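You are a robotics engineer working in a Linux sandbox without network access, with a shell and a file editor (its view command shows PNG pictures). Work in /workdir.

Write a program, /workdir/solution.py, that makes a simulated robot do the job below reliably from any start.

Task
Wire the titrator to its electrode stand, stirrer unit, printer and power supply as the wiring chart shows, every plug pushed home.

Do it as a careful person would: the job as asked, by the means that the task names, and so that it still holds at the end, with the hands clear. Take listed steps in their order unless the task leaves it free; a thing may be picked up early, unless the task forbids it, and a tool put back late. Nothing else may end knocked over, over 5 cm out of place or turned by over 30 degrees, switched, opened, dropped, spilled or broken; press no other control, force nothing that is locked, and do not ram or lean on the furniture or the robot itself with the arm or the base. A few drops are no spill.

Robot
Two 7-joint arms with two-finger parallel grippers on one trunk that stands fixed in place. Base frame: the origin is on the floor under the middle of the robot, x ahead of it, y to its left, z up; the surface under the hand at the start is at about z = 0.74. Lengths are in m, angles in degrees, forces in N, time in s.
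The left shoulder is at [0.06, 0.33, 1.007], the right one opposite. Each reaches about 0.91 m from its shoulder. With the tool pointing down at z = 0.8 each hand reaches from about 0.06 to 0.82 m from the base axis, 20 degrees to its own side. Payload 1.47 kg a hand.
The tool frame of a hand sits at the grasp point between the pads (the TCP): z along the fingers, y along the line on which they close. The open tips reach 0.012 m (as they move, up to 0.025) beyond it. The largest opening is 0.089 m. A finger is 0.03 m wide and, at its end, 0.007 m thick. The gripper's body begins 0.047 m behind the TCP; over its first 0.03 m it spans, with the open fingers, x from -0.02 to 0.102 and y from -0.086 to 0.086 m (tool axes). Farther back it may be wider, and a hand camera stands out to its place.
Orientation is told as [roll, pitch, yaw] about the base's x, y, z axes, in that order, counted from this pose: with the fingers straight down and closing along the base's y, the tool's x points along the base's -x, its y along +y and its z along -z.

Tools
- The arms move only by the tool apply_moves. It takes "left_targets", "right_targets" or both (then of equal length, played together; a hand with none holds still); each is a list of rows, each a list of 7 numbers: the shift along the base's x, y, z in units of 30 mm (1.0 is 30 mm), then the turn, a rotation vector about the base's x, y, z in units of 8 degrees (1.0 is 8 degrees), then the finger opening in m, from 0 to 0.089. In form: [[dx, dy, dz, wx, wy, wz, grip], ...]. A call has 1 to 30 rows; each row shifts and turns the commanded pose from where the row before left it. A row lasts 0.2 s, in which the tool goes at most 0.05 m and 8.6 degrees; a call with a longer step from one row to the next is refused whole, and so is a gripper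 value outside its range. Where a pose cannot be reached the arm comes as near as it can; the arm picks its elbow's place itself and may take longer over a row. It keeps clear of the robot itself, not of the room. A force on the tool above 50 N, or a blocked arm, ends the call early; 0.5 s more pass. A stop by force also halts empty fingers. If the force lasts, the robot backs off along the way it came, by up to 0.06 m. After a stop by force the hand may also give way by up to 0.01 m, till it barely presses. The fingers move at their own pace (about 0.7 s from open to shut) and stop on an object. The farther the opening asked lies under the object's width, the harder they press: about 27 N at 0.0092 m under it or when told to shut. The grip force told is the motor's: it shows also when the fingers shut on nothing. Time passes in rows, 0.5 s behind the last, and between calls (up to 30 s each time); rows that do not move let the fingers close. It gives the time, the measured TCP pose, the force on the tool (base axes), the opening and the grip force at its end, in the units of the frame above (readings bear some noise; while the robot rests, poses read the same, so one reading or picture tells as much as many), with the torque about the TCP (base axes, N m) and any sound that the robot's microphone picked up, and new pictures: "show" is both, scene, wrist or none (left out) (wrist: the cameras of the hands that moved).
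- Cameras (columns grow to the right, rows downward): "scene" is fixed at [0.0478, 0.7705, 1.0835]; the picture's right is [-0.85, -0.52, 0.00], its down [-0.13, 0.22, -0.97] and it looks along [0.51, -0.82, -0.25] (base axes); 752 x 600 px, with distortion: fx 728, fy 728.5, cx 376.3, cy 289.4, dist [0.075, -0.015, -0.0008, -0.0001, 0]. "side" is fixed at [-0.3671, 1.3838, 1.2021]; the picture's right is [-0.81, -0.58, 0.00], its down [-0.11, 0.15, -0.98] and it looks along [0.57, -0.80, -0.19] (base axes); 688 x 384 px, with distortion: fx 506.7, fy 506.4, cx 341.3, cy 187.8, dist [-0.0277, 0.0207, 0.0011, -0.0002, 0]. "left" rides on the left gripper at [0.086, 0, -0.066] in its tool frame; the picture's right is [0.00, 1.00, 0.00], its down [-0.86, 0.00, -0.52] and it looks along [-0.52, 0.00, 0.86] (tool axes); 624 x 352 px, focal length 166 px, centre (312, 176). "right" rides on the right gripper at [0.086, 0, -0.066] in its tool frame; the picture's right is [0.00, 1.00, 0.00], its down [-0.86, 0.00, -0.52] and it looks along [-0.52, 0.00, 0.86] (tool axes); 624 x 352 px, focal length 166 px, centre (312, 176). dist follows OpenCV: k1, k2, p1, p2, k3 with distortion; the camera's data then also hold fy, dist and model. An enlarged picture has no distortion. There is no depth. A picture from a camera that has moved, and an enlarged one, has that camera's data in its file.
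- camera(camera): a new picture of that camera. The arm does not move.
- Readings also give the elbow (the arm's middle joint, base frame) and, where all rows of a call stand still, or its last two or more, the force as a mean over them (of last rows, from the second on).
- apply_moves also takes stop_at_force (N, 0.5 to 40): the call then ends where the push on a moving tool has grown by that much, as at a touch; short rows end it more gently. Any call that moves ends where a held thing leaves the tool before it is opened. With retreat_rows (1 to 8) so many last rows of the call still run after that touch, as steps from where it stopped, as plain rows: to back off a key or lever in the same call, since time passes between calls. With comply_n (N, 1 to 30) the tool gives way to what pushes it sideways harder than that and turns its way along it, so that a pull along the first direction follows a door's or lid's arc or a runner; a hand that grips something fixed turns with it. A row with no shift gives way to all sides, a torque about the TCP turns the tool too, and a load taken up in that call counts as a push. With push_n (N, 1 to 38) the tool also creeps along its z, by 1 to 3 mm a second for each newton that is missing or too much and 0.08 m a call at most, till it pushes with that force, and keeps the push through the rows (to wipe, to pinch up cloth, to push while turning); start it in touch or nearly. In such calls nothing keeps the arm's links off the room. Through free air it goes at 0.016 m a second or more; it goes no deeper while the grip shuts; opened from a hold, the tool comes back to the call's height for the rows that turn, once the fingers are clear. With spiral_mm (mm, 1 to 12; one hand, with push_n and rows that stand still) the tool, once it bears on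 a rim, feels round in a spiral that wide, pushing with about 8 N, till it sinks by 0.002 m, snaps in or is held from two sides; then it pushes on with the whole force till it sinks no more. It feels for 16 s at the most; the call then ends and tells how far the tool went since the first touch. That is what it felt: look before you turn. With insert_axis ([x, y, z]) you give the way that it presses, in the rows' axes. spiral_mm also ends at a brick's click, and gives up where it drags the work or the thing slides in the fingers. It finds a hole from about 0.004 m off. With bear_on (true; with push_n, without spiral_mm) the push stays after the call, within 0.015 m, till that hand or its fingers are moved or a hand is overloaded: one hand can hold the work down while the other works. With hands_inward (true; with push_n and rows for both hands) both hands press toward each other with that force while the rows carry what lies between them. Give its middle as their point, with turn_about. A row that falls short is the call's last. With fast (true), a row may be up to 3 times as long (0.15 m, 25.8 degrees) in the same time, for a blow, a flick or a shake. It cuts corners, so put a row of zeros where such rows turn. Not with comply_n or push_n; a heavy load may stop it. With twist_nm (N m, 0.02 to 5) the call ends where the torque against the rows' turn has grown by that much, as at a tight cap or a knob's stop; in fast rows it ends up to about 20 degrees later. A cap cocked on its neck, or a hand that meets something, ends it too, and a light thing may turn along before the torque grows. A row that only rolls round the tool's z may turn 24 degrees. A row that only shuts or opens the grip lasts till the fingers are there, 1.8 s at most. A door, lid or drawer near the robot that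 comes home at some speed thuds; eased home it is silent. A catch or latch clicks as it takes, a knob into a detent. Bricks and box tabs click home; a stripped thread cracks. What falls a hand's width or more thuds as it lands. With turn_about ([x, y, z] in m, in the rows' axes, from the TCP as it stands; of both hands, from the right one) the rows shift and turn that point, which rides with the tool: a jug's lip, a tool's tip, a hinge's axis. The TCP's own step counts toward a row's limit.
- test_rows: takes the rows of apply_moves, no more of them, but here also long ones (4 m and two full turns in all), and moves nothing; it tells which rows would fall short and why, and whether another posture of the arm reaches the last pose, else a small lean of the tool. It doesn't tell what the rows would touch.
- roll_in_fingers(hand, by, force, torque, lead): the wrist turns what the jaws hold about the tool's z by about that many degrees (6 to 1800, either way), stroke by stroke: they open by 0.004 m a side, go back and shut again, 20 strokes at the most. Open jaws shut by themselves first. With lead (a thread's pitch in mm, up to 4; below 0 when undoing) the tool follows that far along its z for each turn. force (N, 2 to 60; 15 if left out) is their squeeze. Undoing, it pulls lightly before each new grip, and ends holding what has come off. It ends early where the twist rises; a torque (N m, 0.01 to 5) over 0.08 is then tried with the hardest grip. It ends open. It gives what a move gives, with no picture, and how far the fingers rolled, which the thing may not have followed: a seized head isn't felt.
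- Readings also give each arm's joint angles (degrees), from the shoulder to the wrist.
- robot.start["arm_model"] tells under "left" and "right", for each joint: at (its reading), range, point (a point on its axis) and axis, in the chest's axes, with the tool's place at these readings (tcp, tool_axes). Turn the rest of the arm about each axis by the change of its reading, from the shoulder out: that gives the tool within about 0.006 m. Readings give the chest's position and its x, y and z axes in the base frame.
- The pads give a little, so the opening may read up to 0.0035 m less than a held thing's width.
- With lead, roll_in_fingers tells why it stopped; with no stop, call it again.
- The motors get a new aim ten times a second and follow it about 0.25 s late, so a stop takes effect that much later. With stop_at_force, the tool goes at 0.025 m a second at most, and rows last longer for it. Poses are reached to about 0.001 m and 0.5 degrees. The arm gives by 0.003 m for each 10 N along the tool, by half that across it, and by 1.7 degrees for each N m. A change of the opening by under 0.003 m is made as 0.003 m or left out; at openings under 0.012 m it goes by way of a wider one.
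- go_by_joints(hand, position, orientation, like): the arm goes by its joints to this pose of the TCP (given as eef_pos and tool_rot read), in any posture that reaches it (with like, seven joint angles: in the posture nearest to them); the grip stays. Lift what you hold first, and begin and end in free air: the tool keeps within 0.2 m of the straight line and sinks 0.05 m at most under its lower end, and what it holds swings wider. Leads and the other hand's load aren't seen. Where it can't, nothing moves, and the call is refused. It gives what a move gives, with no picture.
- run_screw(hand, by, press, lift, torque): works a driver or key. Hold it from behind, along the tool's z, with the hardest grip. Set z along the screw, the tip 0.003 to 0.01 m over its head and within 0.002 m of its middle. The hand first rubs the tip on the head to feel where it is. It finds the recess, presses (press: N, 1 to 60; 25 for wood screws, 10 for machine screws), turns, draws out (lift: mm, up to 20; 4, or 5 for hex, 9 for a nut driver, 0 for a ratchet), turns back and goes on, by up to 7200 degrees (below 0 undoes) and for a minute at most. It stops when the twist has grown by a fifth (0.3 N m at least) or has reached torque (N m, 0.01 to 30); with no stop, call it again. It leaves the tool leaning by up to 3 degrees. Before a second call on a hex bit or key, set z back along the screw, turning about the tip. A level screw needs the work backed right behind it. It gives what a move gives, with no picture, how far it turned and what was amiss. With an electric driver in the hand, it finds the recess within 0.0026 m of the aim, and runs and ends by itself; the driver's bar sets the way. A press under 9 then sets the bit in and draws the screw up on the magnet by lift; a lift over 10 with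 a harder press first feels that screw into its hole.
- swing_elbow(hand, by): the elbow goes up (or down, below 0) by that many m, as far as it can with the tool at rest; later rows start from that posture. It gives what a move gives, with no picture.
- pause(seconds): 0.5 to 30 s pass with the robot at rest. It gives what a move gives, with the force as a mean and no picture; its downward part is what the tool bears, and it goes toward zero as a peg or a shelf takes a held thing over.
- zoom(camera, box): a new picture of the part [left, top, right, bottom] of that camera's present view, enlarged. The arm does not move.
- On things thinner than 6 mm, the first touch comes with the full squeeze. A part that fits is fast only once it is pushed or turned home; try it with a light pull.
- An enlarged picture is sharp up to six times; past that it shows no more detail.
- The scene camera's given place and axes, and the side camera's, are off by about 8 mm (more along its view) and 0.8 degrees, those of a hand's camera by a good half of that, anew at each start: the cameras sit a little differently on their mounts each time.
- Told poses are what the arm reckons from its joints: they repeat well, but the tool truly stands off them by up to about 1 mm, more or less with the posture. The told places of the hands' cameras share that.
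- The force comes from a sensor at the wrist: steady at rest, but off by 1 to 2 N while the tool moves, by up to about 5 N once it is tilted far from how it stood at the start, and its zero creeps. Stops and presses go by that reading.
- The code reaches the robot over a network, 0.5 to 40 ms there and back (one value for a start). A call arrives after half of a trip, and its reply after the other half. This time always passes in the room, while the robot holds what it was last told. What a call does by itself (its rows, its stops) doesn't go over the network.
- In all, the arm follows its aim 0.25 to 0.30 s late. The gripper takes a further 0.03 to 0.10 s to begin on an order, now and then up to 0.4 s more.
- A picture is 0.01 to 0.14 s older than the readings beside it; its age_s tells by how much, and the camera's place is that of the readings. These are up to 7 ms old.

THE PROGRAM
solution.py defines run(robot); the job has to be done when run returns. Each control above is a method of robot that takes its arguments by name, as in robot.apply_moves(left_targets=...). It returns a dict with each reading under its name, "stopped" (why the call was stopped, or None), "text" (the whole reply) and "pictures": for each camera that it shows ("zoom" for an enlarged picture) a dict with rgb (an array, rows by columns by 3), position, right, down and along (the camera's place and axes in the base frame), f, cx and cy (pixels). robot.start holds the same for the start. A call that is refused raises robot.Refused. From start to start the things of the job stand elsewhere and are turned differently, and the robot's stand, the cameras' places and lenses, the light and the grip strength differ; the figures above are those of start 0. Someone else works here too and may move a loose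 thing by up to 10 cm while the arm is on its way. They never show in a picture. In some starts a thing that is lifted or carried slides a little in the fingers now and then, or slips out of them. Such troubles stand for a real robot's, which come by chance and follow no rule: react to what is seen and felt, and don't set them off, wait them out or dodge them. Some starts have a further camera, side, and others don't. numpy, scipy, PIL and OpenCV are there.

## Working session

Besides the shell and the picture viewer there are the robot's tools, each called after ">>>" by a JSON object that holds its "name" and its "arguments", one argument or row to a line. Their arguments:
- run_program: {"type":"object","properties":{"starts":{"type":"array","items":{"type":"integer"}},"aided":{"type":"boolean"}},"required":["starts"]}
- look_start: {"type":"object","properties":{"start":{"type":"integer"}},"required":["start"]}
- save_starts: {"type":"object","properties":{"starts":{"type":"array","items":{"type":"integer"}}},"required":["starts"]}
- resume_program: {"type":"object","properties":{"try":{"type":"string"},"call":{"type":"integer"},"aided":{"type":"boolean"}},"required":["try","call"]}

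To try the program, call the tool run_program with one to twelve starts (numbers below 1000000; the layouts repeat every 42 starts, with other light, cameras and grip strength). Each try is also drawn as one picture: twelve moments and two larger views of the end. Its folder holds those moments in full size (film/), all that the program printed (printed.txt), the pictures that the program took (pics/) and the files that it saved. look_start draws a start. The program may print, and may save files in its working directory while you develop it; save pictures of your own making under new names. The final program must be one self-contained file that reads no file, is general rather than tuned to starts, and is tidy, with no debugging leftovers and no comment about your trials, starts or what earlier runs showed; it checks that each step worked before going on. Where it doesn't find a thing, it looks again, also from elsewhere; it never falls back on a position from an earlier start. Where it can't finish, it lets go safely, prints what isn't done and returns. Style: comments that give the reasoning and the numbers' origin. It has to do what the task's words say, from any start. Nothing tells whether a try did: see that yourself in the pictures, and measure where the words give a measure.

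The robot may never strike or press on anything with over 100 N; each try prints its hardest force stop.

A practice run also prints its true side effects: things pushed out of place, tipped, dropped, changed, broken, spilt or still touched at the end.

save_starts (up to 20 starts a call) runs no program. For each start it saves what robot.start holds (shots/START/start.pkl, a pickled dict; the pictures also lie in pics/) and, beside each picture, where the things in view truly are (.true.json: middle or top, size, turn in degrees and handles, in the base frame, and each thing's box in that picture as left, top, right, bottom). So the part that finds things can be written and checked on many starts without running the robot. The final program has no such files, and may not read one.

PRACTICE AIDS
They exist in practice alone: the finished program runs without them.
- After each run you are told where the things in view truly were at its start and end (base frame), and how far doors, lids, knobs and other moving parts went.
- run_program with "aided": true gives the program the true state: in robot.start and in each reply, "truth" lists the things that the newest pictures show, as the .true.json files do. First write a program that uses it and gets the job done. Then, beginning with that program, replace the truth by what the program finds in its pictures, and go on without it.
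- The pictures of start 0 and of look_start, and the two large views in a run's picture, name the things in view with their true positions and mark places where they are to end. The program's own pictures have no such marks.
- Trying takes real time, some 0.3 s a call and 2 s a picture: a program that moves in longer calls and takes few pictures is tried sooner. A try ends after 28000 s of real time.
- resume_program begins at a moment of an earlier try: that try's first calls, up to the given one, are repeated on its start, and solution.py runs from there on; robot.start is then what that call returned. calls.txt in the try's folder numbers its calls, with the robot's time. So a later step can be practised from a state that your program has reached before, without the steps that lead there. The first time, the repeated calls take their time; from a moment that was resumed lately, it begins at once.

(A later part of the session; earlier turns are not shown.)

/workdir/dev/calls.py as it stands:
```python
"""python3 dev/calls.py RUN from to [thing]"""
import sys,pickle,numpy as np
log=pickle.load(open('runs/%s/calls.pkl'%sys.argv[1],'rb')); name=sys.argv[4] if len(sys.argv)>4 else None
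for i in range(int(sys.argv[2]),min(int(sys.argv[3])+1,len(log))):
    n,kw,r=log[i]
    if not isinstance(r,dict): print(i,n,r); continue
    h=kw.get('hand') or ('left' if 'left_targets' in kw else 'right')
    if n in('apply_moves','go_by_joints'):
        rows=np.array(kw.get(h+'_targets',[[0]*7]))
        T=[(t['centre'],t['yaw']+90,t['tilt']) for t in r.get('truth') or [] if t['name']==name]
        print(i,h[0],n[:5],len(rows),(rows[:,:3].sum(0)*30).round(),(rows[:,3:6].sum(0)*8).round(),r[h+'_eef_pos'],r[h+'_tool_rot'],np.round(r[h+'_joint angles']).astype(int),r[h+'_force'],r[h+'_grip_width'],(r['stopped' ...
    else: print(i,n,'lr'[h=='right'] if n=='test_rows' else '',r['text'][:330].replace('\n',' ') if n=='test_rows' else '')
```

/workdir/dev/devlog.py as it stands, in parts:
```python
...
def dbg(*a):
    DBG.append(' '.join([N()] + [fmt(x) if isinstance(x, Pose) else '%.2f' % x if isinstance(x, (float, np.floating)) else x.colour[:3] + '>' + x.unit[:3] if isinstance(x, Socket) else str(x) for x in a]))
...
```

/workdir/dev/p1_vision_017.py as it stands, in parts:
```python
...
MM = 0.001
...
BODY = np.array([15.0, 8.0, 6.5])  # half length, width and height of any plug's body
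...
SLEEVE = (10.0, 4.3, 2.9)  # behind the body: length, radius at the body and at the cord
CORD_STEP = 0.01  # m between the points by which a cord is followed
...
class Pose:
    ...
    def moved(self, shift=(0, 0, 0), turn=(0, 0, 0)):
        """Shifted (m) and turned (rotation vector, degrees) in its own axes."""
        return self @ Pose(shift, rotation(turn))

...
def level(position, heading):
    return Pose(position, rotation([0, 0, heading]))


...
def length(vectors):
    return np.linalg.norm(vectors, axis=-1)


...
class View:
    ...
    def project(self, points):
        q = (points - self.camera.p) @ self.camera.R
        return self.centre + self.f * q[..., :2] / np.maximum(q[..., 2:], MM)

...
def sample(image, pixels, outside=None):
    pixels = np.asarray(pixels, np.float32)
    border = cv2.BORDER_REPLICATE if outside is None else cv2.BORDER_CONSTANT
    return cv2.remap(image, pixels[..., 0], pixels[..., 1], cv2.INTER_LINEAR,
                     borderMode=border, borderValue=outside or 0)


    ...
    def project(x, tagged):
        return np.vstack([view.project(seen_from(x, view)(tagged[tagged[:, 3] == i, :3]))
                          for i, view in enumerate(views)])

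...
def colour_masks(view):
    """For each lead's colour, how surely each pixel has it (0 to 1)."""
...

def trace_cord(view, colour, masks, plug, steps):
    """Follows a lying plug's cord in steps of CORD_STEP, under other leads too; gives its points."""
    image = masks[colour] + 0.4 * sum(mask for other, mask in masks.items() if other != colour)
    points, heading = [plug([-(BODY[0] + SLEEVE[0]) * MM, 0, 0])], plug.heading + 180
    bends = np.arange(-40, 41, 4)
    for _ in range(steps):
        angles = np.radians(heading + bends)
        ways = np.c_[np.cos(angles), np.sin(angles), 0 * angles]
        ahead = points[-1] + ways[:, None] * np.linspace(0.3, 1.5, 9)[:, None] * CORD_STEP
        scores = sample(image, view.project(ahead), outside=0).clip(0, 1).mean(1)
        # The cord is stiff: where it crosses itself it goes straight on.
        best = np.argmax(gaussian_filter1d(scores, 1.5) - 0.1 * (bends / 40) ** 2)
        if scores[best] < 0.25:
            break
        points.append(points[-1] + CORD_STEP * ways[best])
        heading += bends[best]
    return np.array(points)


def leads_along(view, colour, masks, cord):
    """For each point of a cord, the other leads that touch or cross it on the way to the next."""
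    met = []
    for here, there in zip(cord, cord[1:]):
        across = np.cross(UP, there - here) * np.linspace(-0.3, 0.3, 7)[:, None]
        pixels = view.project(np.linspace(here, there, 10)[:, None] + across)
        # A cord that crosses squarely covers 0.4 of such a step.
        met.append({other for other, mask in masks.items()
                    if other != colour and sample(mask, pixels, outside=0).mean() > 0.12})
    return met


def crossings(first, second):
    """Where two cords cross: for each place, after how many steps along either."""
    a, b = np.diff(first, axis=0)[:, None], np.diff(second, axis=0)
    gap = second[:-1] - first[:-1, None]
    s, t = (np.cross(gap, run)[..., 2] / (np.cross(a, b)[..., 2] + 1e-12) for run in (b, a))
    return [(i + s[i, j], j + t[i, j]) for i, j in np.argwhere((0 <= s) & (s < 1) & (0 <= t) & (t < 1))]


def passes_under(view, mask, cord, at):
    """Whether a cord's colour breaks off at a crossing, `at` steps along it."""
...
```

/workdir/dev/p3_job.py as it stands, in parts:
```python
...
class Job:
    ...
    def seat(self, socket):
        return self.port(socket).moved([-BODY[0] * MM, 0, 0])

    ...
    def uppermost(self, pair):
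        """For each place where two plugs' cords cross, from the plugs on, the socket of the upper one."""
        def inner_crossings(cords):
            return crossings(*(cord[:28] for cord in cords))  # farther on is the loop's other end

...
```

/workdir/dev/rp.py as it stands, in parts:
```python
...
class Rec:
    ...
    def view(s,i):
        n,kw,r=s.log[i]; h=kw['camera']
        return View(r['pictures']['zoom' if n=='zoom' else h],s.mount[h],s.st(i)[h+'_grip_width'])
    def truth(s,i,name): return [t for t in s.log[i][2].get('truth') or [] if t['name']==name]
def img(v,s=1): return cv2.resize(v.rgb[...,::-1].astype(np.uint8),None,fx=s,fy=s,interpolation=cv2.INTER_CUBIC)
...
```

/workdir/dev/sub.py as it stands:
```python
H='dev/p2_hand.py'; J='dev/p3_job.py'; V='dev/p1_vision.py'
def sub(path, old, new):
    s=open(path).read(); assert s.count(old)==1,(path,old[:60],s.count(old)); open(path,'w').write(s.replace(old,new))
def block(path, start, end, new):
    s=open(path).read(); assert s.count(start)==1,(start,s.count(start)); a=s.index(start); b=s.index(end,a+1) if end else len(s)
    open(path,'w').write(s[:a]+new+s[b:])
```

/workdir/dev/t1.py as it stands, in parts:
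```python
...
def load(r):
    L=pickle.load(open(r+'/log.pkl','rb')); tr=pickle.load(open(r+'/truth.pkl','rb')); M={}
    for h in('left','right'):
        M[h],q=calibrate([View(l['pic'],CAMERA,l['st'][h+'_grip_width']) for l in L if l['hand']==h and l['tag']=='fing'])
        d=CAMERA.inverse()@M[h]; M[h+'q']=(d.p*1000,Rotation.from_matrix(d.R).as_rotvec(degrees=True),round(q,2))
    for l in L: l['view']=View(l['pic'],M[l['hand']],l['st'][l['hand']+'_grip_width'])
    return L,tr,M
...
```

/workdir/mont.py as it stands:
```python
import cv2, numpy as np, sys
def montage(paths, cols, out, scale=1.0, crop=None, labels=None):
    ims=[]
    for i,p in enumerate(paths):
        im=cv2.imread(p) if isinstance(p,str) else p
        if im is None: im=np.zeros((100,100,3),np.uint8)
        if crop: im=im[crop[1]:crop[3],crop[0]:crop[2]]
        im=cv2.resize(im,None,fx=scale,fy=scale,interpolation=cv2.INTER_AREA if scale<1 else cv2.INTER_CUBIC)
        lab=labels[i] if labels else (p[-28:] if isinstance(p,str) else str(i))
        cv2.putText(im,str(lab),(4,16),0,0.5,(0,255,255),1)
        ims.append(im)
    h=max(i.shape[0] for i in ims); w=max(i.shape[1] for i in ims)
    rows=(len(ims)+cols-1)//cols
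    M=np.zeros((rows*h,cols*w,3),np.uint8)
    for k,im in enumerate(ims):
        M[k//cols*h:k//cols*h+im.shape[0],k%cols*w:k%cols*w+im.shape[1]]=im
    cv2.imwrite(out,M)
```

View /workdir/v/m1.png

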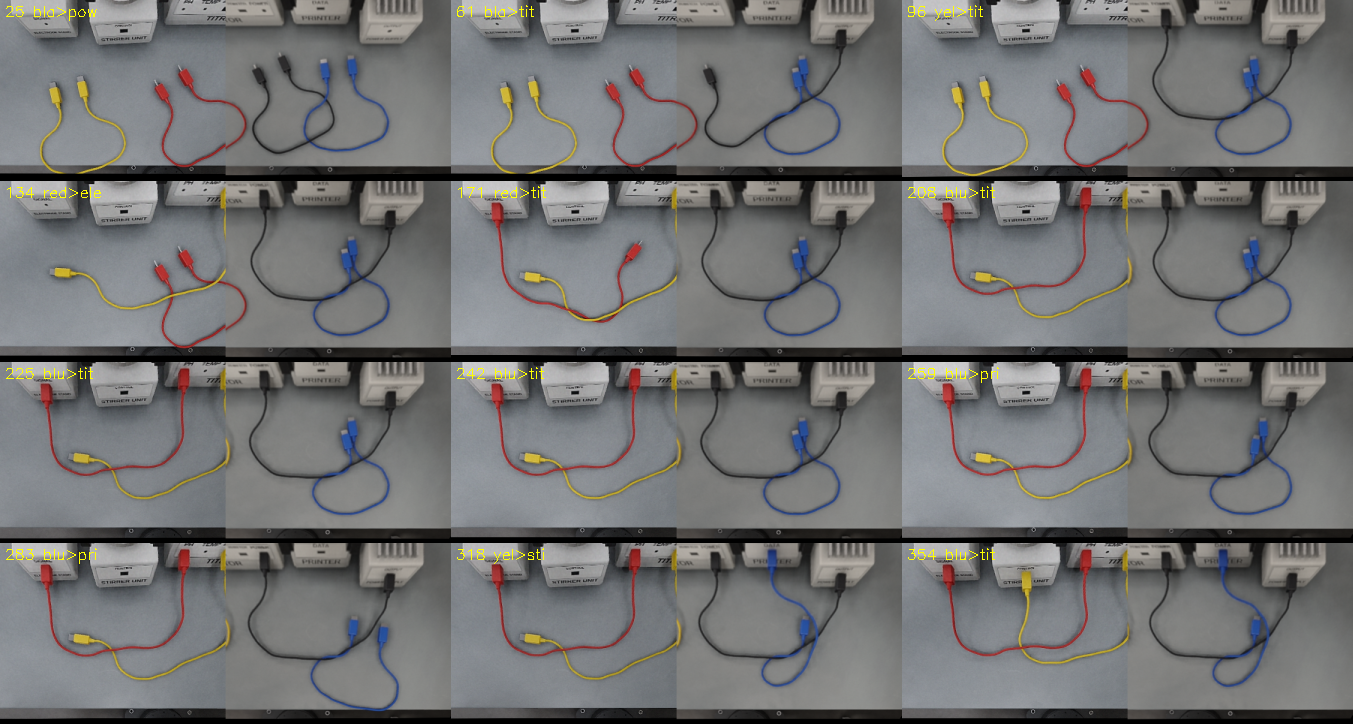

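```bash
cd /workdir; cat > dev/seat.py <<'E'
"""timeline of a plug near its port: python3 dev/seat.py RUN colour unit"""
import sys,pickle,numpy as np
TOT={'red':54,'yellow':53,'blue':49,'black':50}; K={'red':0,'yellow':2,'blue':4,'black':5}
log=pickle.load(open('runs/%s/calls.pkl'%sys.argv[1],'rb')); c,name=sys.argv[2:4]; off=(2.5-K[c])*36.7*(name=='titrator'); prev=None;U=None
for i,(n,kw,r) in enumerate(log):
    tr=(r.get('truth') if isinstance(r,dict) else None) or []
    U=[t for t in tr if t['name']==name] or U; P=[t for t in tr if t['name']==c+' plug']
    if U and P:
        a=np.radians(U[0]['yaw']+90); R=np.array([[np.cos(a),np.sin(a)],[-np.sin(a),np.cos(a)]])
        d,p=min(((R@(np.array(p['centre'][:2])-U[0]['centre'][:2])*1e3+[70+TOT[c]/2-(TOT[c]-42),-off],p) for p in P),key=lambda x:np.linalg.norm(x[0]))
        v=(*d.round(1),p['centre'][2],p['yaw']-U[0]['yaw'],p['tilt'])
        if np.linalg.norm(d)<15 and v!=prev: print(i,n,*v,U[0]['centre'][:2])
        prev=v
E
python3 dev/seat.py 018_start31 blue printer; sed -n '/CONNECT blu>pri/,/pushed/p' runs/018_start31/dbg.txt | tail -14; grep CONNECT runs/018_start31/dbg.txt | cut -c1-80; echo; python3 dev/seat.py 017_start18 black "power supply"; sed -n '/CONNECT bla>pow/,/pushed/p' runs/017_start18/dbg.txt | tail -14; grep CONNECT runs/017_start18/dbg.txt | cut -c1-80
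```

```text
305 apply_moves -11.5 0.7 0.786 0.0 90 [0.548, -0.143]
306 apply_moves -11.5 -0.3 0.785 0.0 90 [0.548, -0.143]
307 apply_moves -11.5 -0.3 0.786 0.0 90 [0.548, -0.143]
308 apply_moves -5.5 -0.4 0.785 0.0 90 [0.548, -0.143]
309 apply_moves -4.5 -0.4 0.785 1.0 90 [0.548, -0.143]
310 apply_moves -3.5 -0.4 0.785 0.0 90 [0.548, -0.143]
311 apply_moves -2.5 -0.4 0.785 0.0 90 [0.548, -0.143]
312 apply_moves -1.5 -0.4 0.785 0.0 90 [0.548, -0.143]
313 apply_moves 1.5 -0.5 0.785 1.0 91 [0.549, -0.143]
335 apply_moves 1.5 -0.5 0.782 0.0 97 [0.549, -0.143]
336 apply_moves 1.5 -0.5 0.782 0.0 98 [0.549, -0.143]
337 apply_moves 1.5 0.5 0.782 -1.0 98 [0.549, -0.143]
338 apply_moves 0.5 -1.5 0.784 3.0 94 [0.549, -0.143]
339 apply_moves 0.5 -1.5 0.784 4.0 94 [0.549, -0.143]
340 apply_moves 0.5 -1.5 0.784 4.0 93 [0.549, -0.143]
341 apply_moves 0.5 -1.5 0.786 4.0 88 [0.549, -0.143]
356 apply_moves 0.5 -1.5 0.783 4.0 94 [0.549, -0.143]
359 apply_moves -0.5 -1.5 0.784 3.0 92 [0.549, -0.143]
[295] down [-0.4 -0.6 0.1|0.0 0.0 0.0] False
[296] width 16.00 [11.4 0.0 -23.1|0.0 0.0 0.0]
[299] hold 16.00 [11.1 0.0 -23.1|-0.1 0.5 0.0] 1.00
[301] face printer 0.86 fit [-2.0 1.2 1.9|0.1 0.3 -1.5] 1.00
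[304] hold 16.00 [11.0 0.1 -22.9|-0.1 0.4 -0.1] 1.00
[304] lineup face [-0.0 -1.2 -2.2|0.0 0.0 0.0] 1.00
[308] touch [2.34 -0.28 -0.69] [-1.3 0.13 -0.5]
[309] push [3.39 -0.19 -0.73] [-6.11 -0.24 -0.3] 
[310] push [4.59 0.06 -0.63] [-7.83 -1.2 0.7] 
[311] push [5.47 -0.1 -0.51] [-10.6 0.18 2.] 
[312] push [5.65 0.01 -0.79] [-13.51 -0.05 1.8] 
[313] push [9.84 -0.23 -0.6] [-8.21 -0.09 -0.8] SNAP
[314] eased [9.9 -0.35 -0.56] [0.1 0.1 -3.1]
[314] pushed True 8.21 slid 0.40
[28] CONNECT bla>pow [411.2 -75.4 746.5|0.0 0.0 -10.0] failures 0 wound 0 goal [
[52] CONNECT red>tit [387.0 61.8 746.5|0.0 0.0 10.0] failures 0 wound 0 goal [41
[76] CONNECT bla>tit [430.7 -18.3 746.5|0.0 0.0 0.0] failures 0 wound 0 goal [41
[100] CONNECT red>ele [375.7 118.0 746.5|0.0 0.0 20.0] failures 0 wound 0 goal N
[135] CONNECT bla>pow [413.5 -143.8 746.5|0.0 0.0 -30.0] failures 0 wound 0 goal
[171] CONNECT yel>tit [330.8 320.1 746.5|0.0 0.0 -20.0] failures 0 wound 0 goal 
[209] CONNECT red>tit [403.2 23.7 746.5|-0.0 -0.0 -90.0] failures 0 wound 0 goal
[248] CONNECT blu>tit [394.5 -207.6 746.5|0.0 0.0 -20.0] failures 0 wound 0 goal
[284] CONNECT blu>pri [376.0 -257.2 746.5|0.0 0.0 -50.0] failures 0 wound 0 goal
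[321] CONNECT bla>tit [432.4 -105.6 746.5|0.0 0.0 40.0] failures 0 wound 0 goal 
[345] CONNECT bla>tit [371.5 -144.8 746.5|0.0 0.0 40.0] failures 1 wound 0 goal 
[380] CONNECT yel>sti [355.8 353.2 746.5|0.0 0.0 90.0] failures 0 wound 0 goal N

231 apply_moves -12.0 0.0 0.785 0.0 90 [0.638, -0.28]
232 apply_moves -8.0 0.0 0.785 0.0 90 [0.638, -0.28]
233 apply_moves -6.0 0.0 0.785 1.0 89 [0.638, -0.28]
234 apply_moves -5.0 0.0 0.785 1.0 89 [0.638, -0.28]
235 apply_moves -4.0 0.0 0.785 1.0 89 [0.638, -0.28]
236 apply_moves -3.0 0.0 0.785 1.0 90 [0.638, -0.28]
237 apply_moves -2.0 0.0 0.785 1.0 89 [0.638, -0.28]
238 apply_moves 2.0 0.0 0.785 1.0 90 [0.638, -0.28]
257 apply_moves 1.0 0.0 0.783 0.0 95 [0.638, -0.28]
259 apply_moves 1.0 0.0 0.783 0.0 94 [0.638, -0.28]
[222] width 16.00 [11.1 -0.0 -20.3|0.0 0.0 0.0]
[225] hold 16.00 [9.8 -0.0 -20.3|-0.1 -0.5 0.0] 0.94
[227] face power supply 0.80 fit [-3.0 1.8 1.3|0.1 0.2 0.5] 0.97
[230] hold 16.00 [9.8 -0.0 -20.2|-0.2 -0.4 0.1] 1.00
[230] lineup face [-1.1 -1.7 -2.3|0.0 0.0 0.0] 0.69
[232] touch [1.11 0.27 0.11] [-0.1 -0.2 0.]
[233] push [3.16 0.51 0.11] [-4.7 -0.36 2.] 
[234] push [3.61 0.53 0.14] [-7.51 -1.23 2.6] 
[235] push [5.2 0.36 0.04] [-9.61 -0.81 2.1] 
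[236] push [5.74 0.38 -0.01] [-11.91 -1.09 1.4] 
[237] push [6.3 0.34 0.14] [-14.21 -1.47 2.2] 
[238] push [10.35 0.35 0.27] [-9.3 0.49 -1.6] SNAP
[239] eased [10.27 0.35 0.15] [-1.01 -1.19 -0.2]
[239] pushed True 9.30 slid -0.23
[25] CONNECT red>ele [420.4 92.3 746.5|0.0 0.0 40.0] failures 0 wound 0 goal Non
[60] CONNECT yel>tit [443.5 352.0 746.5|0.0 0.0 30.0] failures 0 wound 0 goal No
[98] CONNECT red>tit [455.3 97.1 746.5|0.0 0.0 -80.0] failures 0 wound 0 goal No
[138] CONNECT bla>tit [446.5 -98.2 746.5|0.0 0.0 30.0] failures 0 wound 0 goal N
[173] CONNECT blu>tit [403.6 -242.9 746.5|0.0 0.0 30.0] failures 0 wound 0 goal 
[210] CONNECT bla>pow [480.8 -138.3 746.5|0.0 0.0 20.0] failures 0 wound 0 goal 
[246] CONNECT blu>pri [435.8 -277.0 746.5|0.0 0.0 -70.0] failures 0 wound 0 goal
[283] CONNECT yel>sti [429.5 390.0 746.5|0.0 0.0 100.0] failures 0 wound 0 goal 
```

```bash
cd /workdir; python3 dev/calls.py 017_start18 254 261 | cut -c1-220; python3 dev/calls.py 018_start31 332 342 | cut -c1-220;  python3 dev/calls.py 018_start31 354 360 | cut -c1-220; python3 - <<'E'
import glob,pickle,numpy as np,collections
TOT={'red':54,'yellow':53,'blue':49,'black':50}
PORT={'red':('electrode stand',0),'yellow':('stirrer unit',2),'blue':('printer',4),'black':('power supply',5)}
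S=collections.Counter(); A=collections.defaultdict(list)
for run in sorted(glob.glob('runs/01[578]_start*')):
    log=pickle.load(open(run+'/calls.pkl','rb')); res={}; U={}; worst={}
    for i,(n,kw,r) in enumerate(log):
        if not isinstance(r,dict): continue
        for l in r.get('text','').split('\n'):
            if l.startswith('heard'):
                S[l]+=1
                if 'snap' not in l: print(run[5:],i,l)
        tr=r.get('truth') or []
        for t in tr: U[t['name']]=t
        for c,(u,k) in PORT.items():
            for name,off in((u,0),('titrator',(2.5-k)*36.7)):
                P=[t for t in tr if t['name']==c+' plug']
                if name in U and P:
                    a=np.radians(U[name]['yaw']+90); R=np.array([[np.cos(a),np.sin(a)],[-np.sin(a),np.cos(a)]])
                    d,p=min(((R@(np.array(p['centre'][:2])-U[name]['centre'][:2])*1e3+[70+TOT[c]/2-(TOT[c]-42),-off],p) for p in P),key=lambda x:np.linalg.norm(x[0]))
                    if np.linalg.norm(d)<12: res[c,name]=(round(d[0],1),p['centre'][2],(p['yaw']-U[name]['yaw']+90)%180-90,p['tilt'])
    for k,v in res.items():
        A[k[0]].append(v)
        if abs(v[3]-90)>1 or abs(v[2])>2 or v[1]<.7845: print('   ',run[5:],k,*v)
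print(S)
for k,v in A.items(): print(k,sorted(collections.Counter(x[3] for x in v).items()),sorted(collections.Counter(x[2] for x in v).items()))
E
```

```text
254 r apply 6 [   0.    1. -100.] [0. 0. 0.] [0.4339, -0.2692, 0.8166] [0.2, 0.1, -71.1] [ 55  -2 -46 147  -3  34 -98] [0.1, -0.2, 0.3] 0.03 
255 zoom  
256 r apply 1 [ -0. -14.   3.] [-0.  0.  0.] [0.4339, -0.282, 0.8202] [0.3, 0.1, -71.1] [ 53  -4 -47 147  -4  35 -98] [0.0, 0.1, 0.1] 0.03 
257 r apply 15 [ -4.  11. -51.] [-0.  0.  0.] [0.4303, -0.272, 0.7692] [-0.3, -0.2, -71.1] [  53    8  -42  148   12   26 -109] [0.3, -0.1, 0.4] 0.03 
258 r apply 1 [0. 0. 0.] [0. 0. 0.] [0.4305, -0.272, 0.7695] [-0.3, -0.2, -71.0] [  53    8  -42  148   12   26 -109] [0.6, 0.0, 0.8] 0.016 
259 r apply 4 [-13.  38.   4.] [0. 0. 0.] [0.417, -0.2332, 0.7734] [-0.3, -0.2, -71.0] [  57    6  -40  149    8   26 -100] [0.0, -0.1, 0.0] 0.016 
260 test_rows r every row is in reach
261 r apply 10 [  0.   0. 110.] [0. 0. 0.] [0.4173, -0.2341, 0.8835] [-0.3, -0.2, -71.1] [ 58 -16 -42 144 -15  49 -82] [-0.1, -0.2, -0.1] 0.016 
332 r apply 10 [123. 366. -79.] [ 0. -0. 45.] [0.4531, -0.1346, 1.0015] [0.2, -0.2, -0.1] [  62   -9  -33  119   -5   68 -149] [0.2, -0.3, 0.4] 0.03 
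333 zoom  
334 r apply 6 [ -56.    2. -177.] [-0.  0. 18.] [0.3974, -0.1335, 0.8256] [-0.1, 0.2, 18.1] [  63   -1  -33  144   -1   37 -167] [0.1, -0.1, 0.5] 0.0226 
335 r apply 12 [ -1.   1. -57.] [ 0. -0. -0.] [0.3973, -0.1315, 0.7678] [-0.1, 0.1, 18.1] [  61   10  -29  145   11   27 -176] [0.0, -0.6, 0.9] 0.0226 
336 r apply 8 [ 0.  0. -6.] [0. 0. 0.] [0.3974, -0.1312, 0.7657] [-0.1, 0.1, 18.1] [  61   11  -29  145   12   26 -176] [-0.2, -0.5, 1.1] 0.0226 stopped in row 5 (right hand): the force on the tool changed by as muc
337 r apply 1 [0. 0. 0.] [0. 0. 0.] [0.3975, -0.1312, 0.7659] [-0.1, 0.1, 18.1] [  61   10  -29  145   11   26 -176] [0.2, -0.8, 1.2] 0.0035 
338 r apply 9 [-65. -32.   3.] [ 0. -0. -0.] [0.3326, -0.1628, 0.7684] [-0.1, 0.0, 17.7] [  61   -2  -31  160   -4   23 -164] [1.2, -0.1, 0.6] 0.0031 
339 r apply 1 [0. 0. 0.] [0. 0. 0.] [0.3325, -0.1635, 0.7684] [-0.1, 0.0, 17.7] [  61   -3  -31  160   -4   23 -164] [1.0, -0.2, 0.4] 0.0222 
340 r apply 5 [ 0.  0. 50.] [0. 0. 0.] [0.3328, -0.1629, 0.8187] [-0.1, 0.0, 17.7] [  58  -14  -28  158  -12   35 -158] [0.5, -0.3, 0.1] 0.0222 
341 r apply 3 [  0.   0. 101.] [0. 0. 0.] [0.3315, -0.1632, 0.9205] [0.0, -0.2, 17.6] [  56  -29  -23  150  -13   58 -155] [0.1, -0.1, 0.8] 0.0222 
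342 r apply 3 [41. 14. 80.] [ -0.   0. -18.] [0.3738, -0.15, 0.9987] [-0.1, 0.2, -0.1] [  54  -24  -21  133   -9   70 -142] [0.1, -0.3, 0.2] 0.0304 
354 zoom  
355 r apply 1 [ 3. 10.  2.] [ 0. -0. -1.] [0.3726, -0.141, 0.8192] [0.2, -0.2, 38.3] [  94  -10  -65  149  -15   36 -176] [-0.1, -0.3, 0.2] 0.0304 
356 r apply 14 [ -9.  -8. -50.] [-0.  0. -0.] [0.3631, -0.1497, 0.7687] [-0.2, -0.3, 37.9] [ 129  -16 -104  152  -35   29 -162] [0.3, 0.2, 0.7] 0.0304 
357 r apply 1 [0. 0. 0.] [0. 0. 0.] [0.3631, -0.1497, 0.7687] [-0.2, -0.3, 37.9] [ 129  -16 -104  152  -35   29 -162] [-0.1, -0.1, 0.3] 0.016 
358 test_rows r every row is in reach
359 r apply 10 [  0.   0. 110.] [0. 0. 0.] [0.3629, -0.15, 0.8791] [-0.2, -0.3, 37.8] [  94  -32  -62  147  -36   55 -159] [0.5, -0.2, -0.3] 0.016 
360 zoom  
    015_start1 ('blue', 'printer') 0.4 0.784 -1.0 91
015_start11 248 heard: thud
    015_start11 ('blue', 'printer') 1.5 0.784 -1.0 92
    015_start11 ('yellow', 'titrator') 1.8 0.784 2.0 92
    015_start11 ('yellow', 'stirrer unit') 1.5 0.784 -1.0 92
015_start12 369 heard: pop, pop
015_start12 627 heard: pop
    015_start12 ('black', 'titrator') -1.6 0.784 -1.0 93
015_start16 408 heard: thud
    015_start16 ('blue', 'titrator') 0.3 0.786 -2.0 88
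    015_start16 ('yellow', 'stirrer unit') 1.5 0.785 3.0 90
    015_start16 ('red', 'titrator') 3.0 0.751 -83.0 94
    015_start3 ('black', 'titrator') 0.2 0.784 -1.0 91
    015_start3 ('blue', 'printer') 2.0 0.784 0.0 92
015_start4 362 heard: thud
015_start4 668 heard: thud
015_start4 803 heard: thud
    015_start4 ('black', 'power supply') 0.8 0.785 -3.0 89
015_start7 186 heard: thud
015_start7 961 heard: thud
    015_start7 ('yellow', 'titrator') 2.0 0.784 0.0 91
    015_start7 ('black', 'titrator') 1.5 0.784 1.0 92
    015_start7 ('blue', 'printer') 1.5 0.784 0.0 93
    015_start8 ('blue', 'printer') 2.5 0.784 0.0 92
    015_start9 ('blue', 'printer') 1.5 0.784 0.0 92
    017_start18 ('black', 'power supply') 1.0 0.783 0.0 94
    017_start21 ('blue', 'printer') 2.2 0.784 1.0 93
    017_start23 ('blue', 'titrator') 2.1 0.785 4.0 91
    017_start23 ('black', 'power supply') 0.7 0.785 -3.0 89
    017_start3 ('black', 'power supply') 0.0 0.784 -4.0 92
    017_start3 ('blue', 'printer') 0.8 0.786 0.0 87
    017_start4 ('black', 'power supply') 0.7 0.785 -4.0 90
    017_start7 ('blue', 'printer') 1.5 0.784 1.0 92
    018_start25 ('blue', 'titrator') 1.4 0.784 1.0 92
018_start27 332 heard: thud
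018_start27 357 heard: thud
018_start27 418 heard: thud
    018_start31 ('blue', 'printer') -0.5 0.784 3.0 92
    018_start36 ('black', 'power supply') 1.0 0.786 -6.0 89
Counter({'heard: snap': 286, 'heard: thud': 10, 'heard: pop, pop': 1, 'heard: pop': 1})
black [(89, 6), (90, 48), (91, 13), (92, 2), (93, 1), (94, 1)] [(-6.0, 1), (-4.0, 2), (-3.0, 2), (-2.0, 3), (-1.0, 12), (0.0, 32), (1.0, 19)]
blue [(87, 1), (88, 1), (89, 4), (90, 32), (91, 25), (92, 7), (93, 2)] [(-2.0, 1), (-1.0, 5), (0.0, 53), (1.0, 10), (2.0, 1), (3.0, 1), (4.0, 1)]
red [(89, 1), (90, 58), (91, 11), (94, 1)] [(-83.0, 1), (-1.0, 10), (0.0, 51), (1.0, 9)]
yellow [(89, 3), (90, 55), (91, 12), (92, 2)] [(-2.0, 3), (-1.0, 10), (0.0, 56), (1.0, 1), (2.0, 1), (3.0, 1)]
```

```bash
cd /workdir; grep -H "crossing\|uppers\|goal \[" runs/01[78]_start*/dbg.txt | grep -v "uppers swapped False" | sed 's/runs.//;s/.dbg.txt//' | cut -c1-170 | sed 's/failures.*goal/goal/' | awk '{printf "%s\n",$0}' | grep -v CONNECT | awk -F: '{a[$1]=a[$1] " " $2} END{for(k in a) print k, a[k]}' | sed 's/crossing/x/g;s/uppers/U/g;s/swapped/sw/g;s/>tit//g' | sort; cat > dev/t40.py <<'E'
import sys,re; sys.path.insert(0,'dev')
from rp import *
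ims=[];lab=[]
for run in sys.argv[1:]:
    R=Rec(run); T=open(R.run+'/dbg.txt').read()
    for i in sorted(set(map(int,re.findall(r'\[(\d+)\] crossing',T)))): ims.append(img(R.view(i))); lab.append('%s %d'%(run,i))
montage(ims,3,'v/m1.png',1,labels=lab)
E
rm -f v/m1.png; python3 dev/t40.py 018_start30 018_start31
```

```text
017_start11  [28] x 25.37 0.63 [28] U red sw False [66] x 7.11 0.02 [66] x 16.82 0.75 [66] U bla red sw False [90] x 6.85 0.00 [90] x 13.50 0.86 [90] U bla red sw False [115] x 10.62 0.74 [115] U red sw True
017_start12  [28] x 5.54 0.00 [28] x 11.92 0.87 [28] x 12.77 0.86 [28] x 12.04 0.90 [28] x 13.15 0.88 [28] x 14.70 0.87 [28] x 19.30 0.78 [28] x 20.72 0.24 [28] U bla red red red red red red bla sw False [52] x 5.61 0.06 [52] x 19.27 0.74 [52] U bla red sw False [76] x 9.85 0.86 [76] x 10.66 0.91 [76] x 10.05 0.91 [76] U red red red sw True [116] x 9.30 0.70 [116] U red sw True
017_start16  [28] x 5.66 0.81 [28] x 18.50 0.00 [28] U red bla sw False [52] x 5.61 0.75 [52] x 15.75 0.00 [52] U red bla sw False [76] x 19.14 0.01 [76] U bla sw True [100] x 3.41 0.00 [100] x 14.91 0.00 [100] U bla bla sw False
017_start20  [28] x 8.87 0.71 [28] x 17.88 0.00 [28] U red bla sw False [52] x 8.88 0.69 [52] x 16.05 0.00 [52] U red bla sw False [76] x 18.07 0.00 [76] U bla sw True [100] x 1.33 0.00 [100] x 10.94 0.00 [100] U bla bla sw False
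017_start3  [28] x 9.31 0.00 [28] x 19.18 0.77 [28] U bla red sw False [52] x 9.25 0.00 [52] x 24.98 0.96 [52] x 26.94 0.90 [52] U bla red red sw False [76] x 13.23 0.78 [76] U red sw True [100] x 6.70 0.77 [100] x 20.06 0.78 [100] U red red sw False
018_start25  [28] x 12.97 0.00 [28] x 13.05 0.04 [28] x 13.73 0.87 [28] x 14.09 0.88 [28] x 14.84 0.93 [28] x 15.08 0.87 [28] x 15.66 0.90 [28] x 16.17 0.90 [28] x 16.48 0.94 [28] x 17.26 0.93 [28] x 20.31 0.95 [28] x 21.45 0.00 [28] U bla bla red red red red red red red red red bla sw False
018_start29  [28] x 2.64 0.00 [28] x 13.67 0.00 [28] U bla bla sw False
018_start30  [28] x 4.57 0.00 [28] x 12.98 0.81 [28] x 13.04 0.87 [28] x 14.95 0.89 [28] x 21.99 0.00 [28] x 21.93 0.00 [28] x 22.09 0.00 [28] x 23.65 nan [28] x 25.52 nan [28] U bla red red red bla bla bla red red sw False [52] x 4.44 0.00 [52] x 6.86 0.84 [52] x 7.63 0.91 [52] x 7.23 0.90 [52] x 8.22 0.89 [52] x 9.95 0.87 [52] x 10.75 0.90 [52] x 10.08 0.85 [52] x 11.92 0.87 [52] x 11.25 0.93 [52] x 12.02 0.95 [52] x 13.65 0.91 [52] U bla red red red red red red red red red red red sw False [76] x 14.44 0.86 [76] x 25.05 nan [76] x 26.31 nan [76] U red red red sw True
018_start31  [28] x 1.46 0.77 [28] x 13.47 0.00 [28] U red bla sw False [52] x 1.47 0.76 [52] x 11.70 0.00 [52] U red bla sw False [76] x 13.89 0.00 [76] x 16.05 nan [76] x 18.61 nan [76] x 19.63 nan [76] x 19.39 nan [76] x 20.75 nan [76] x 20.37 nan [76] x 21.62 nan [76] x 21.50 nan [76] x 22.38 nan [76] x 23.93 nan [76] x 24.96 nan [76] x 24.15 nan [76] x 25.04 nan [76] x 26.75 nan [76] U bla red red red red red red red red red red red red red red sw True [100] x 2.45 0.02 [100] x 13.38 0.00 [100] U bla bla sw False
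```

View /workdir/v/m1.png

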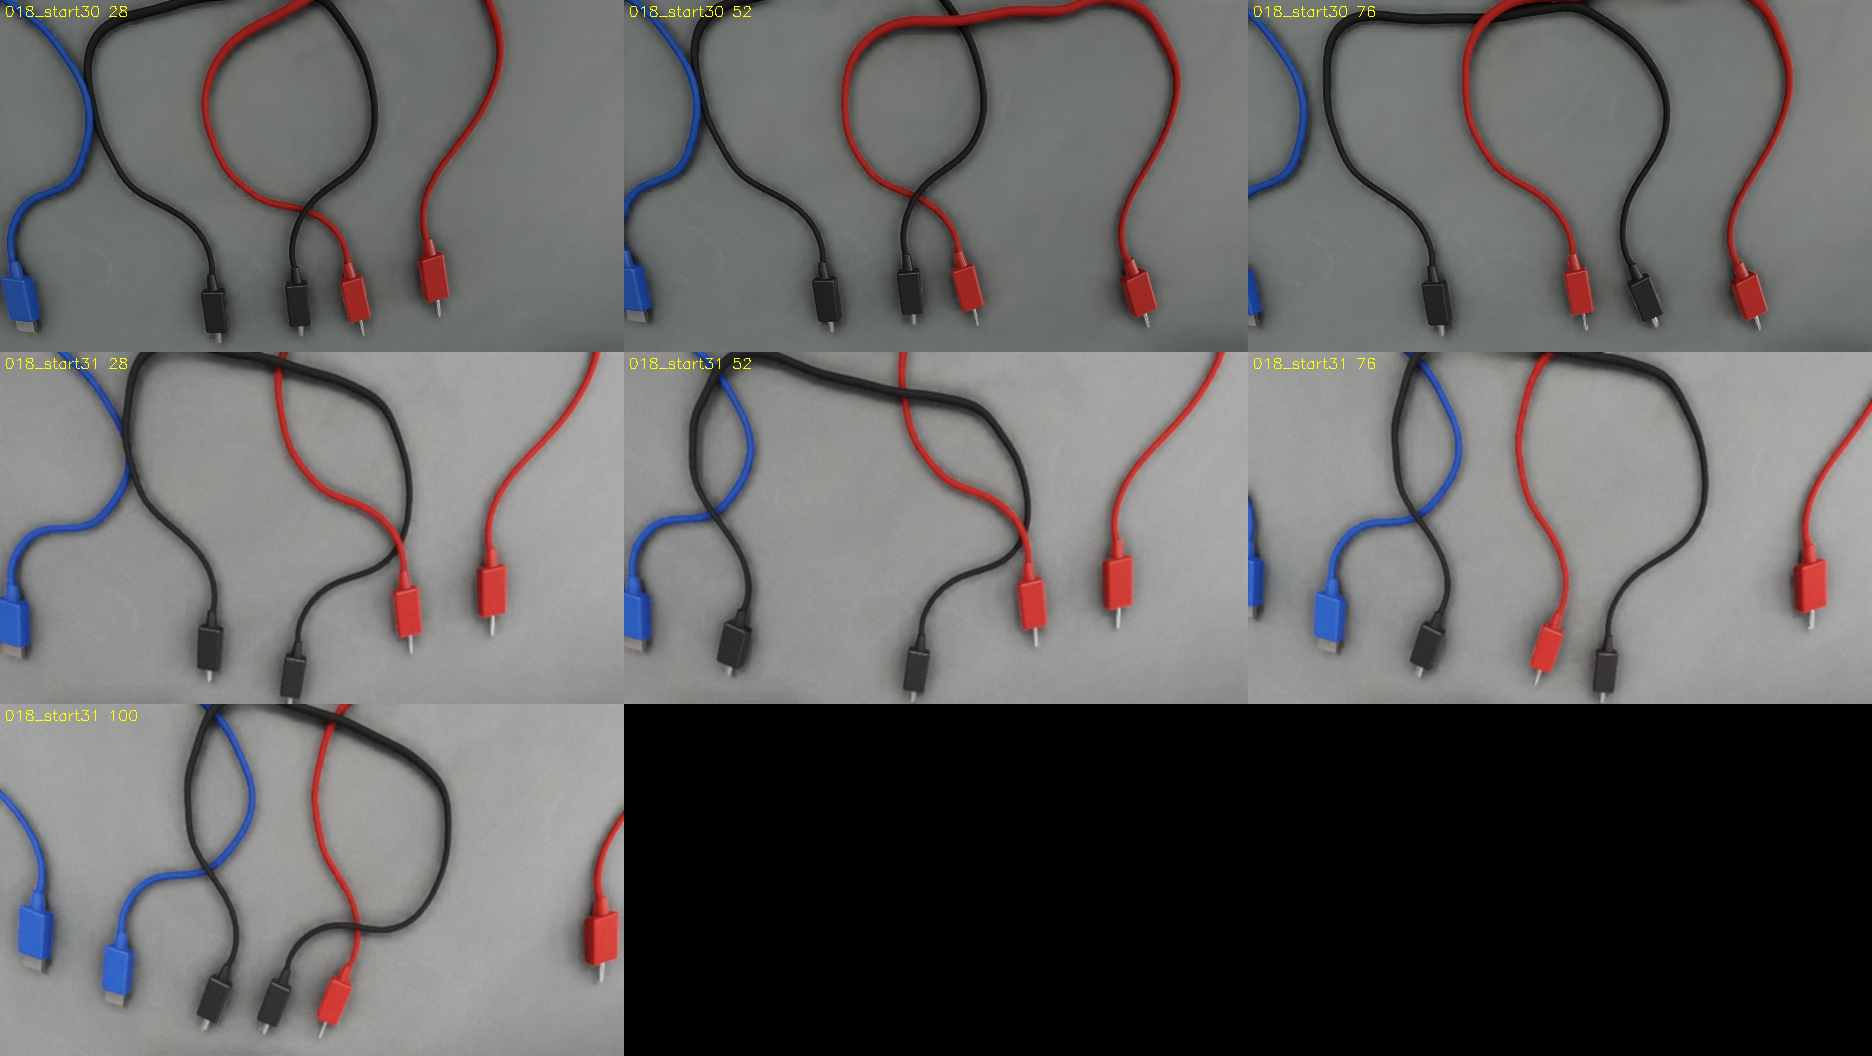

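```bash
cd /workdir; PYTHONPATH=dev python3 - <<'E'
from sub import *
block(V,"def trace_cord(","def leads_along(",'''def trace_cord(view, colour, masks, plug, steps):
    """Follows a lying plug's cord in steps of CORD_STEP, under other leads too; gives its points.

    Several ways are followed at once, as it shows only later which is right at a crossing.
    """
    # A step on the cord's own colour gains, one on bare bench loses, one on another lead hardly loses.
    hiding = np.clip(sum(mask for other, mask in masks.items() if other != colour), 0, 1)
    gain = np.maximum(masks[colour], 0.35 * hiding) - 0.4
    bends = np.arange(-40, 41, 4)
    ways, headings, totals = plug([[[-(BODY[0] + SLEEVE[0]) * MM, 0, 0]]]), np.array([plug.heading + 180]), np.zeros(1)
    best = (0, ways[0])
    for _ in range(steps):
        old = np.repeat(np.arange(len(ways)), len(bends))
        headings = (headings[:, None] + bends).ravel()
        step = CORD_STEP * np.c_[np.cos(np.radians(headings)), np.sin(np.radians(headings)), 0 * headings]
        passed = ways[old, -1:] + step[:, None] * np.linspace(0.15, 1, 7)[:, None]
        # The cord is stiff: where it crosses itself it goes straight on.
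        totals = ((totals[:, None] - 0.3 * (bends / 40) ** 2).ravel()
                  + sample(gain, view.project(passed), outside=-0.4).mean(1))
        # Of the ways that end alike, only the best goes on.
        ranked = np.argsort(-totals)
        ends = np.c_[passed[:, -1, :2] / 0.003, headings / 16].round()[ranked]
        kept = ranked[np.sort(np.unique(ends, axis=0, return_index=True)[1])[:60]]
        ways, headings, totals = np.hstack([ways[old], passed[:, -1:]])[kept], headings[kept], totals[kept]
        if totals[0] > best[0]:
            best = (totals[0], ways[0])
    return best[1]


''')
E
cat > dev/t41.py <<'E'
"""old and new traces on the crossing close-ups"""
import sys,re,importlib; sys.path.insert(0,'dev')
from rp import *
import p1_vision_017 as O
ims=[];lab=[]
def tplugs(R,i,c):
    out=[]
    for t in R.truth(i,c+' plug'):
        if t['centre'][2]<.765:
            p=level([*t['centre'][:2],.7465],t['yaw']+90); out.append(p.moved([(42-{'red':54,'yellow':53,'blue':49,'black':50}[c])/-2e3*-1+.006,0,0]))
    return out
for run in sys.argv[1:]:
    R=Rec(run); T=open(R.run+'/dbg.txt').read()
    for i in sorted(set(map(int,re.findall(r'\[(\d+)\] crossing',T))))[:3]:
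        v=R.view(i); M=colour_masks(v); im=img(v); cords={}
        for c,sgn in(('red',1),('black',-1)):
            L=[l for l in T.split('\n') if ' plugs '+c in l and int(l[1:l.index(']')])<=i][-1]
            P=[level(np.array([float(x),float(y),746.5])/1e3,float(h)) for x,y,h in re.findall(r'\[([-\d.]+) ([-\d.]+) 746.5\|\S+ \S+ ([-\d.]+)\]',L)]
            P=[p for k,p in enumerate(P) if all(length(p.p-q.p)>.02 for q in P[:k])][:2]
            p=min(P,key=lambda p:sgn*p.p[1])
            t0=time.time(); cords[c]=trace_cord(v,c,M,p,28); dt=time.time()-t0
            for u in v.project(O.trace_cord(v,c,M,p,28)): cv2.circle(im,tuple(u.round().astype(int)),4,(255,0,255) if c=='black' else (255,255,0),1)
            cv2.polylines(im,[v.project(cords[c]).round().astype(np.int32)],False,(0,255,0) if c=='black' else (255,255,255),1)
        X=crossings(cords['red'],cords['black'])
        print(run,i,round(dt,2),[(round(a,1),'bla' if passes_under(v,M['red'],cords['red'],a) else 'red') for a,b in X])
        ims.append(im); lab.append('%s %d'%(run,i))
montage(ims,3,'v/m1.png',1,labels=lab)
E
rm -f v/m1.png; python3 dev/t41.py 018_start30 018_start31 017_start12 018_start25 018_start29
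```

```text
018_start30 28 0.04 [(np.float64(4.6), 'bla')]
018_start30 52 0.04 [(np.float64(4.6), 'bla')]
018_start30 76 0.04 [(np.float64(14.4), 'red')]
018_start31 28 0.04 [(np.float64(1.4), 'red'), (np.float64(13.4), 'bla')]
018_start31 52 0.04 [(np.float64(1.3), 'red'), (np.float64(11.9), 'bla')]
018_start31 76 0.04 [(np.float64(13.6), 'red')]
017_start12 28 0.04 [(np.float64(5.6), 'bla')]
017_start12 52 0.04 [(np.float64(5.6), 'bla')]
017_start12 76 0.04 []
018_start25 28 0.04 [(np.float64(12.4), 'bla'), (np.float64(22.5), 'bla')]
018_start29 28 0.04 [(np.float64(2.6), 'bla'), (np.float64(13.9), 'bla')]
```

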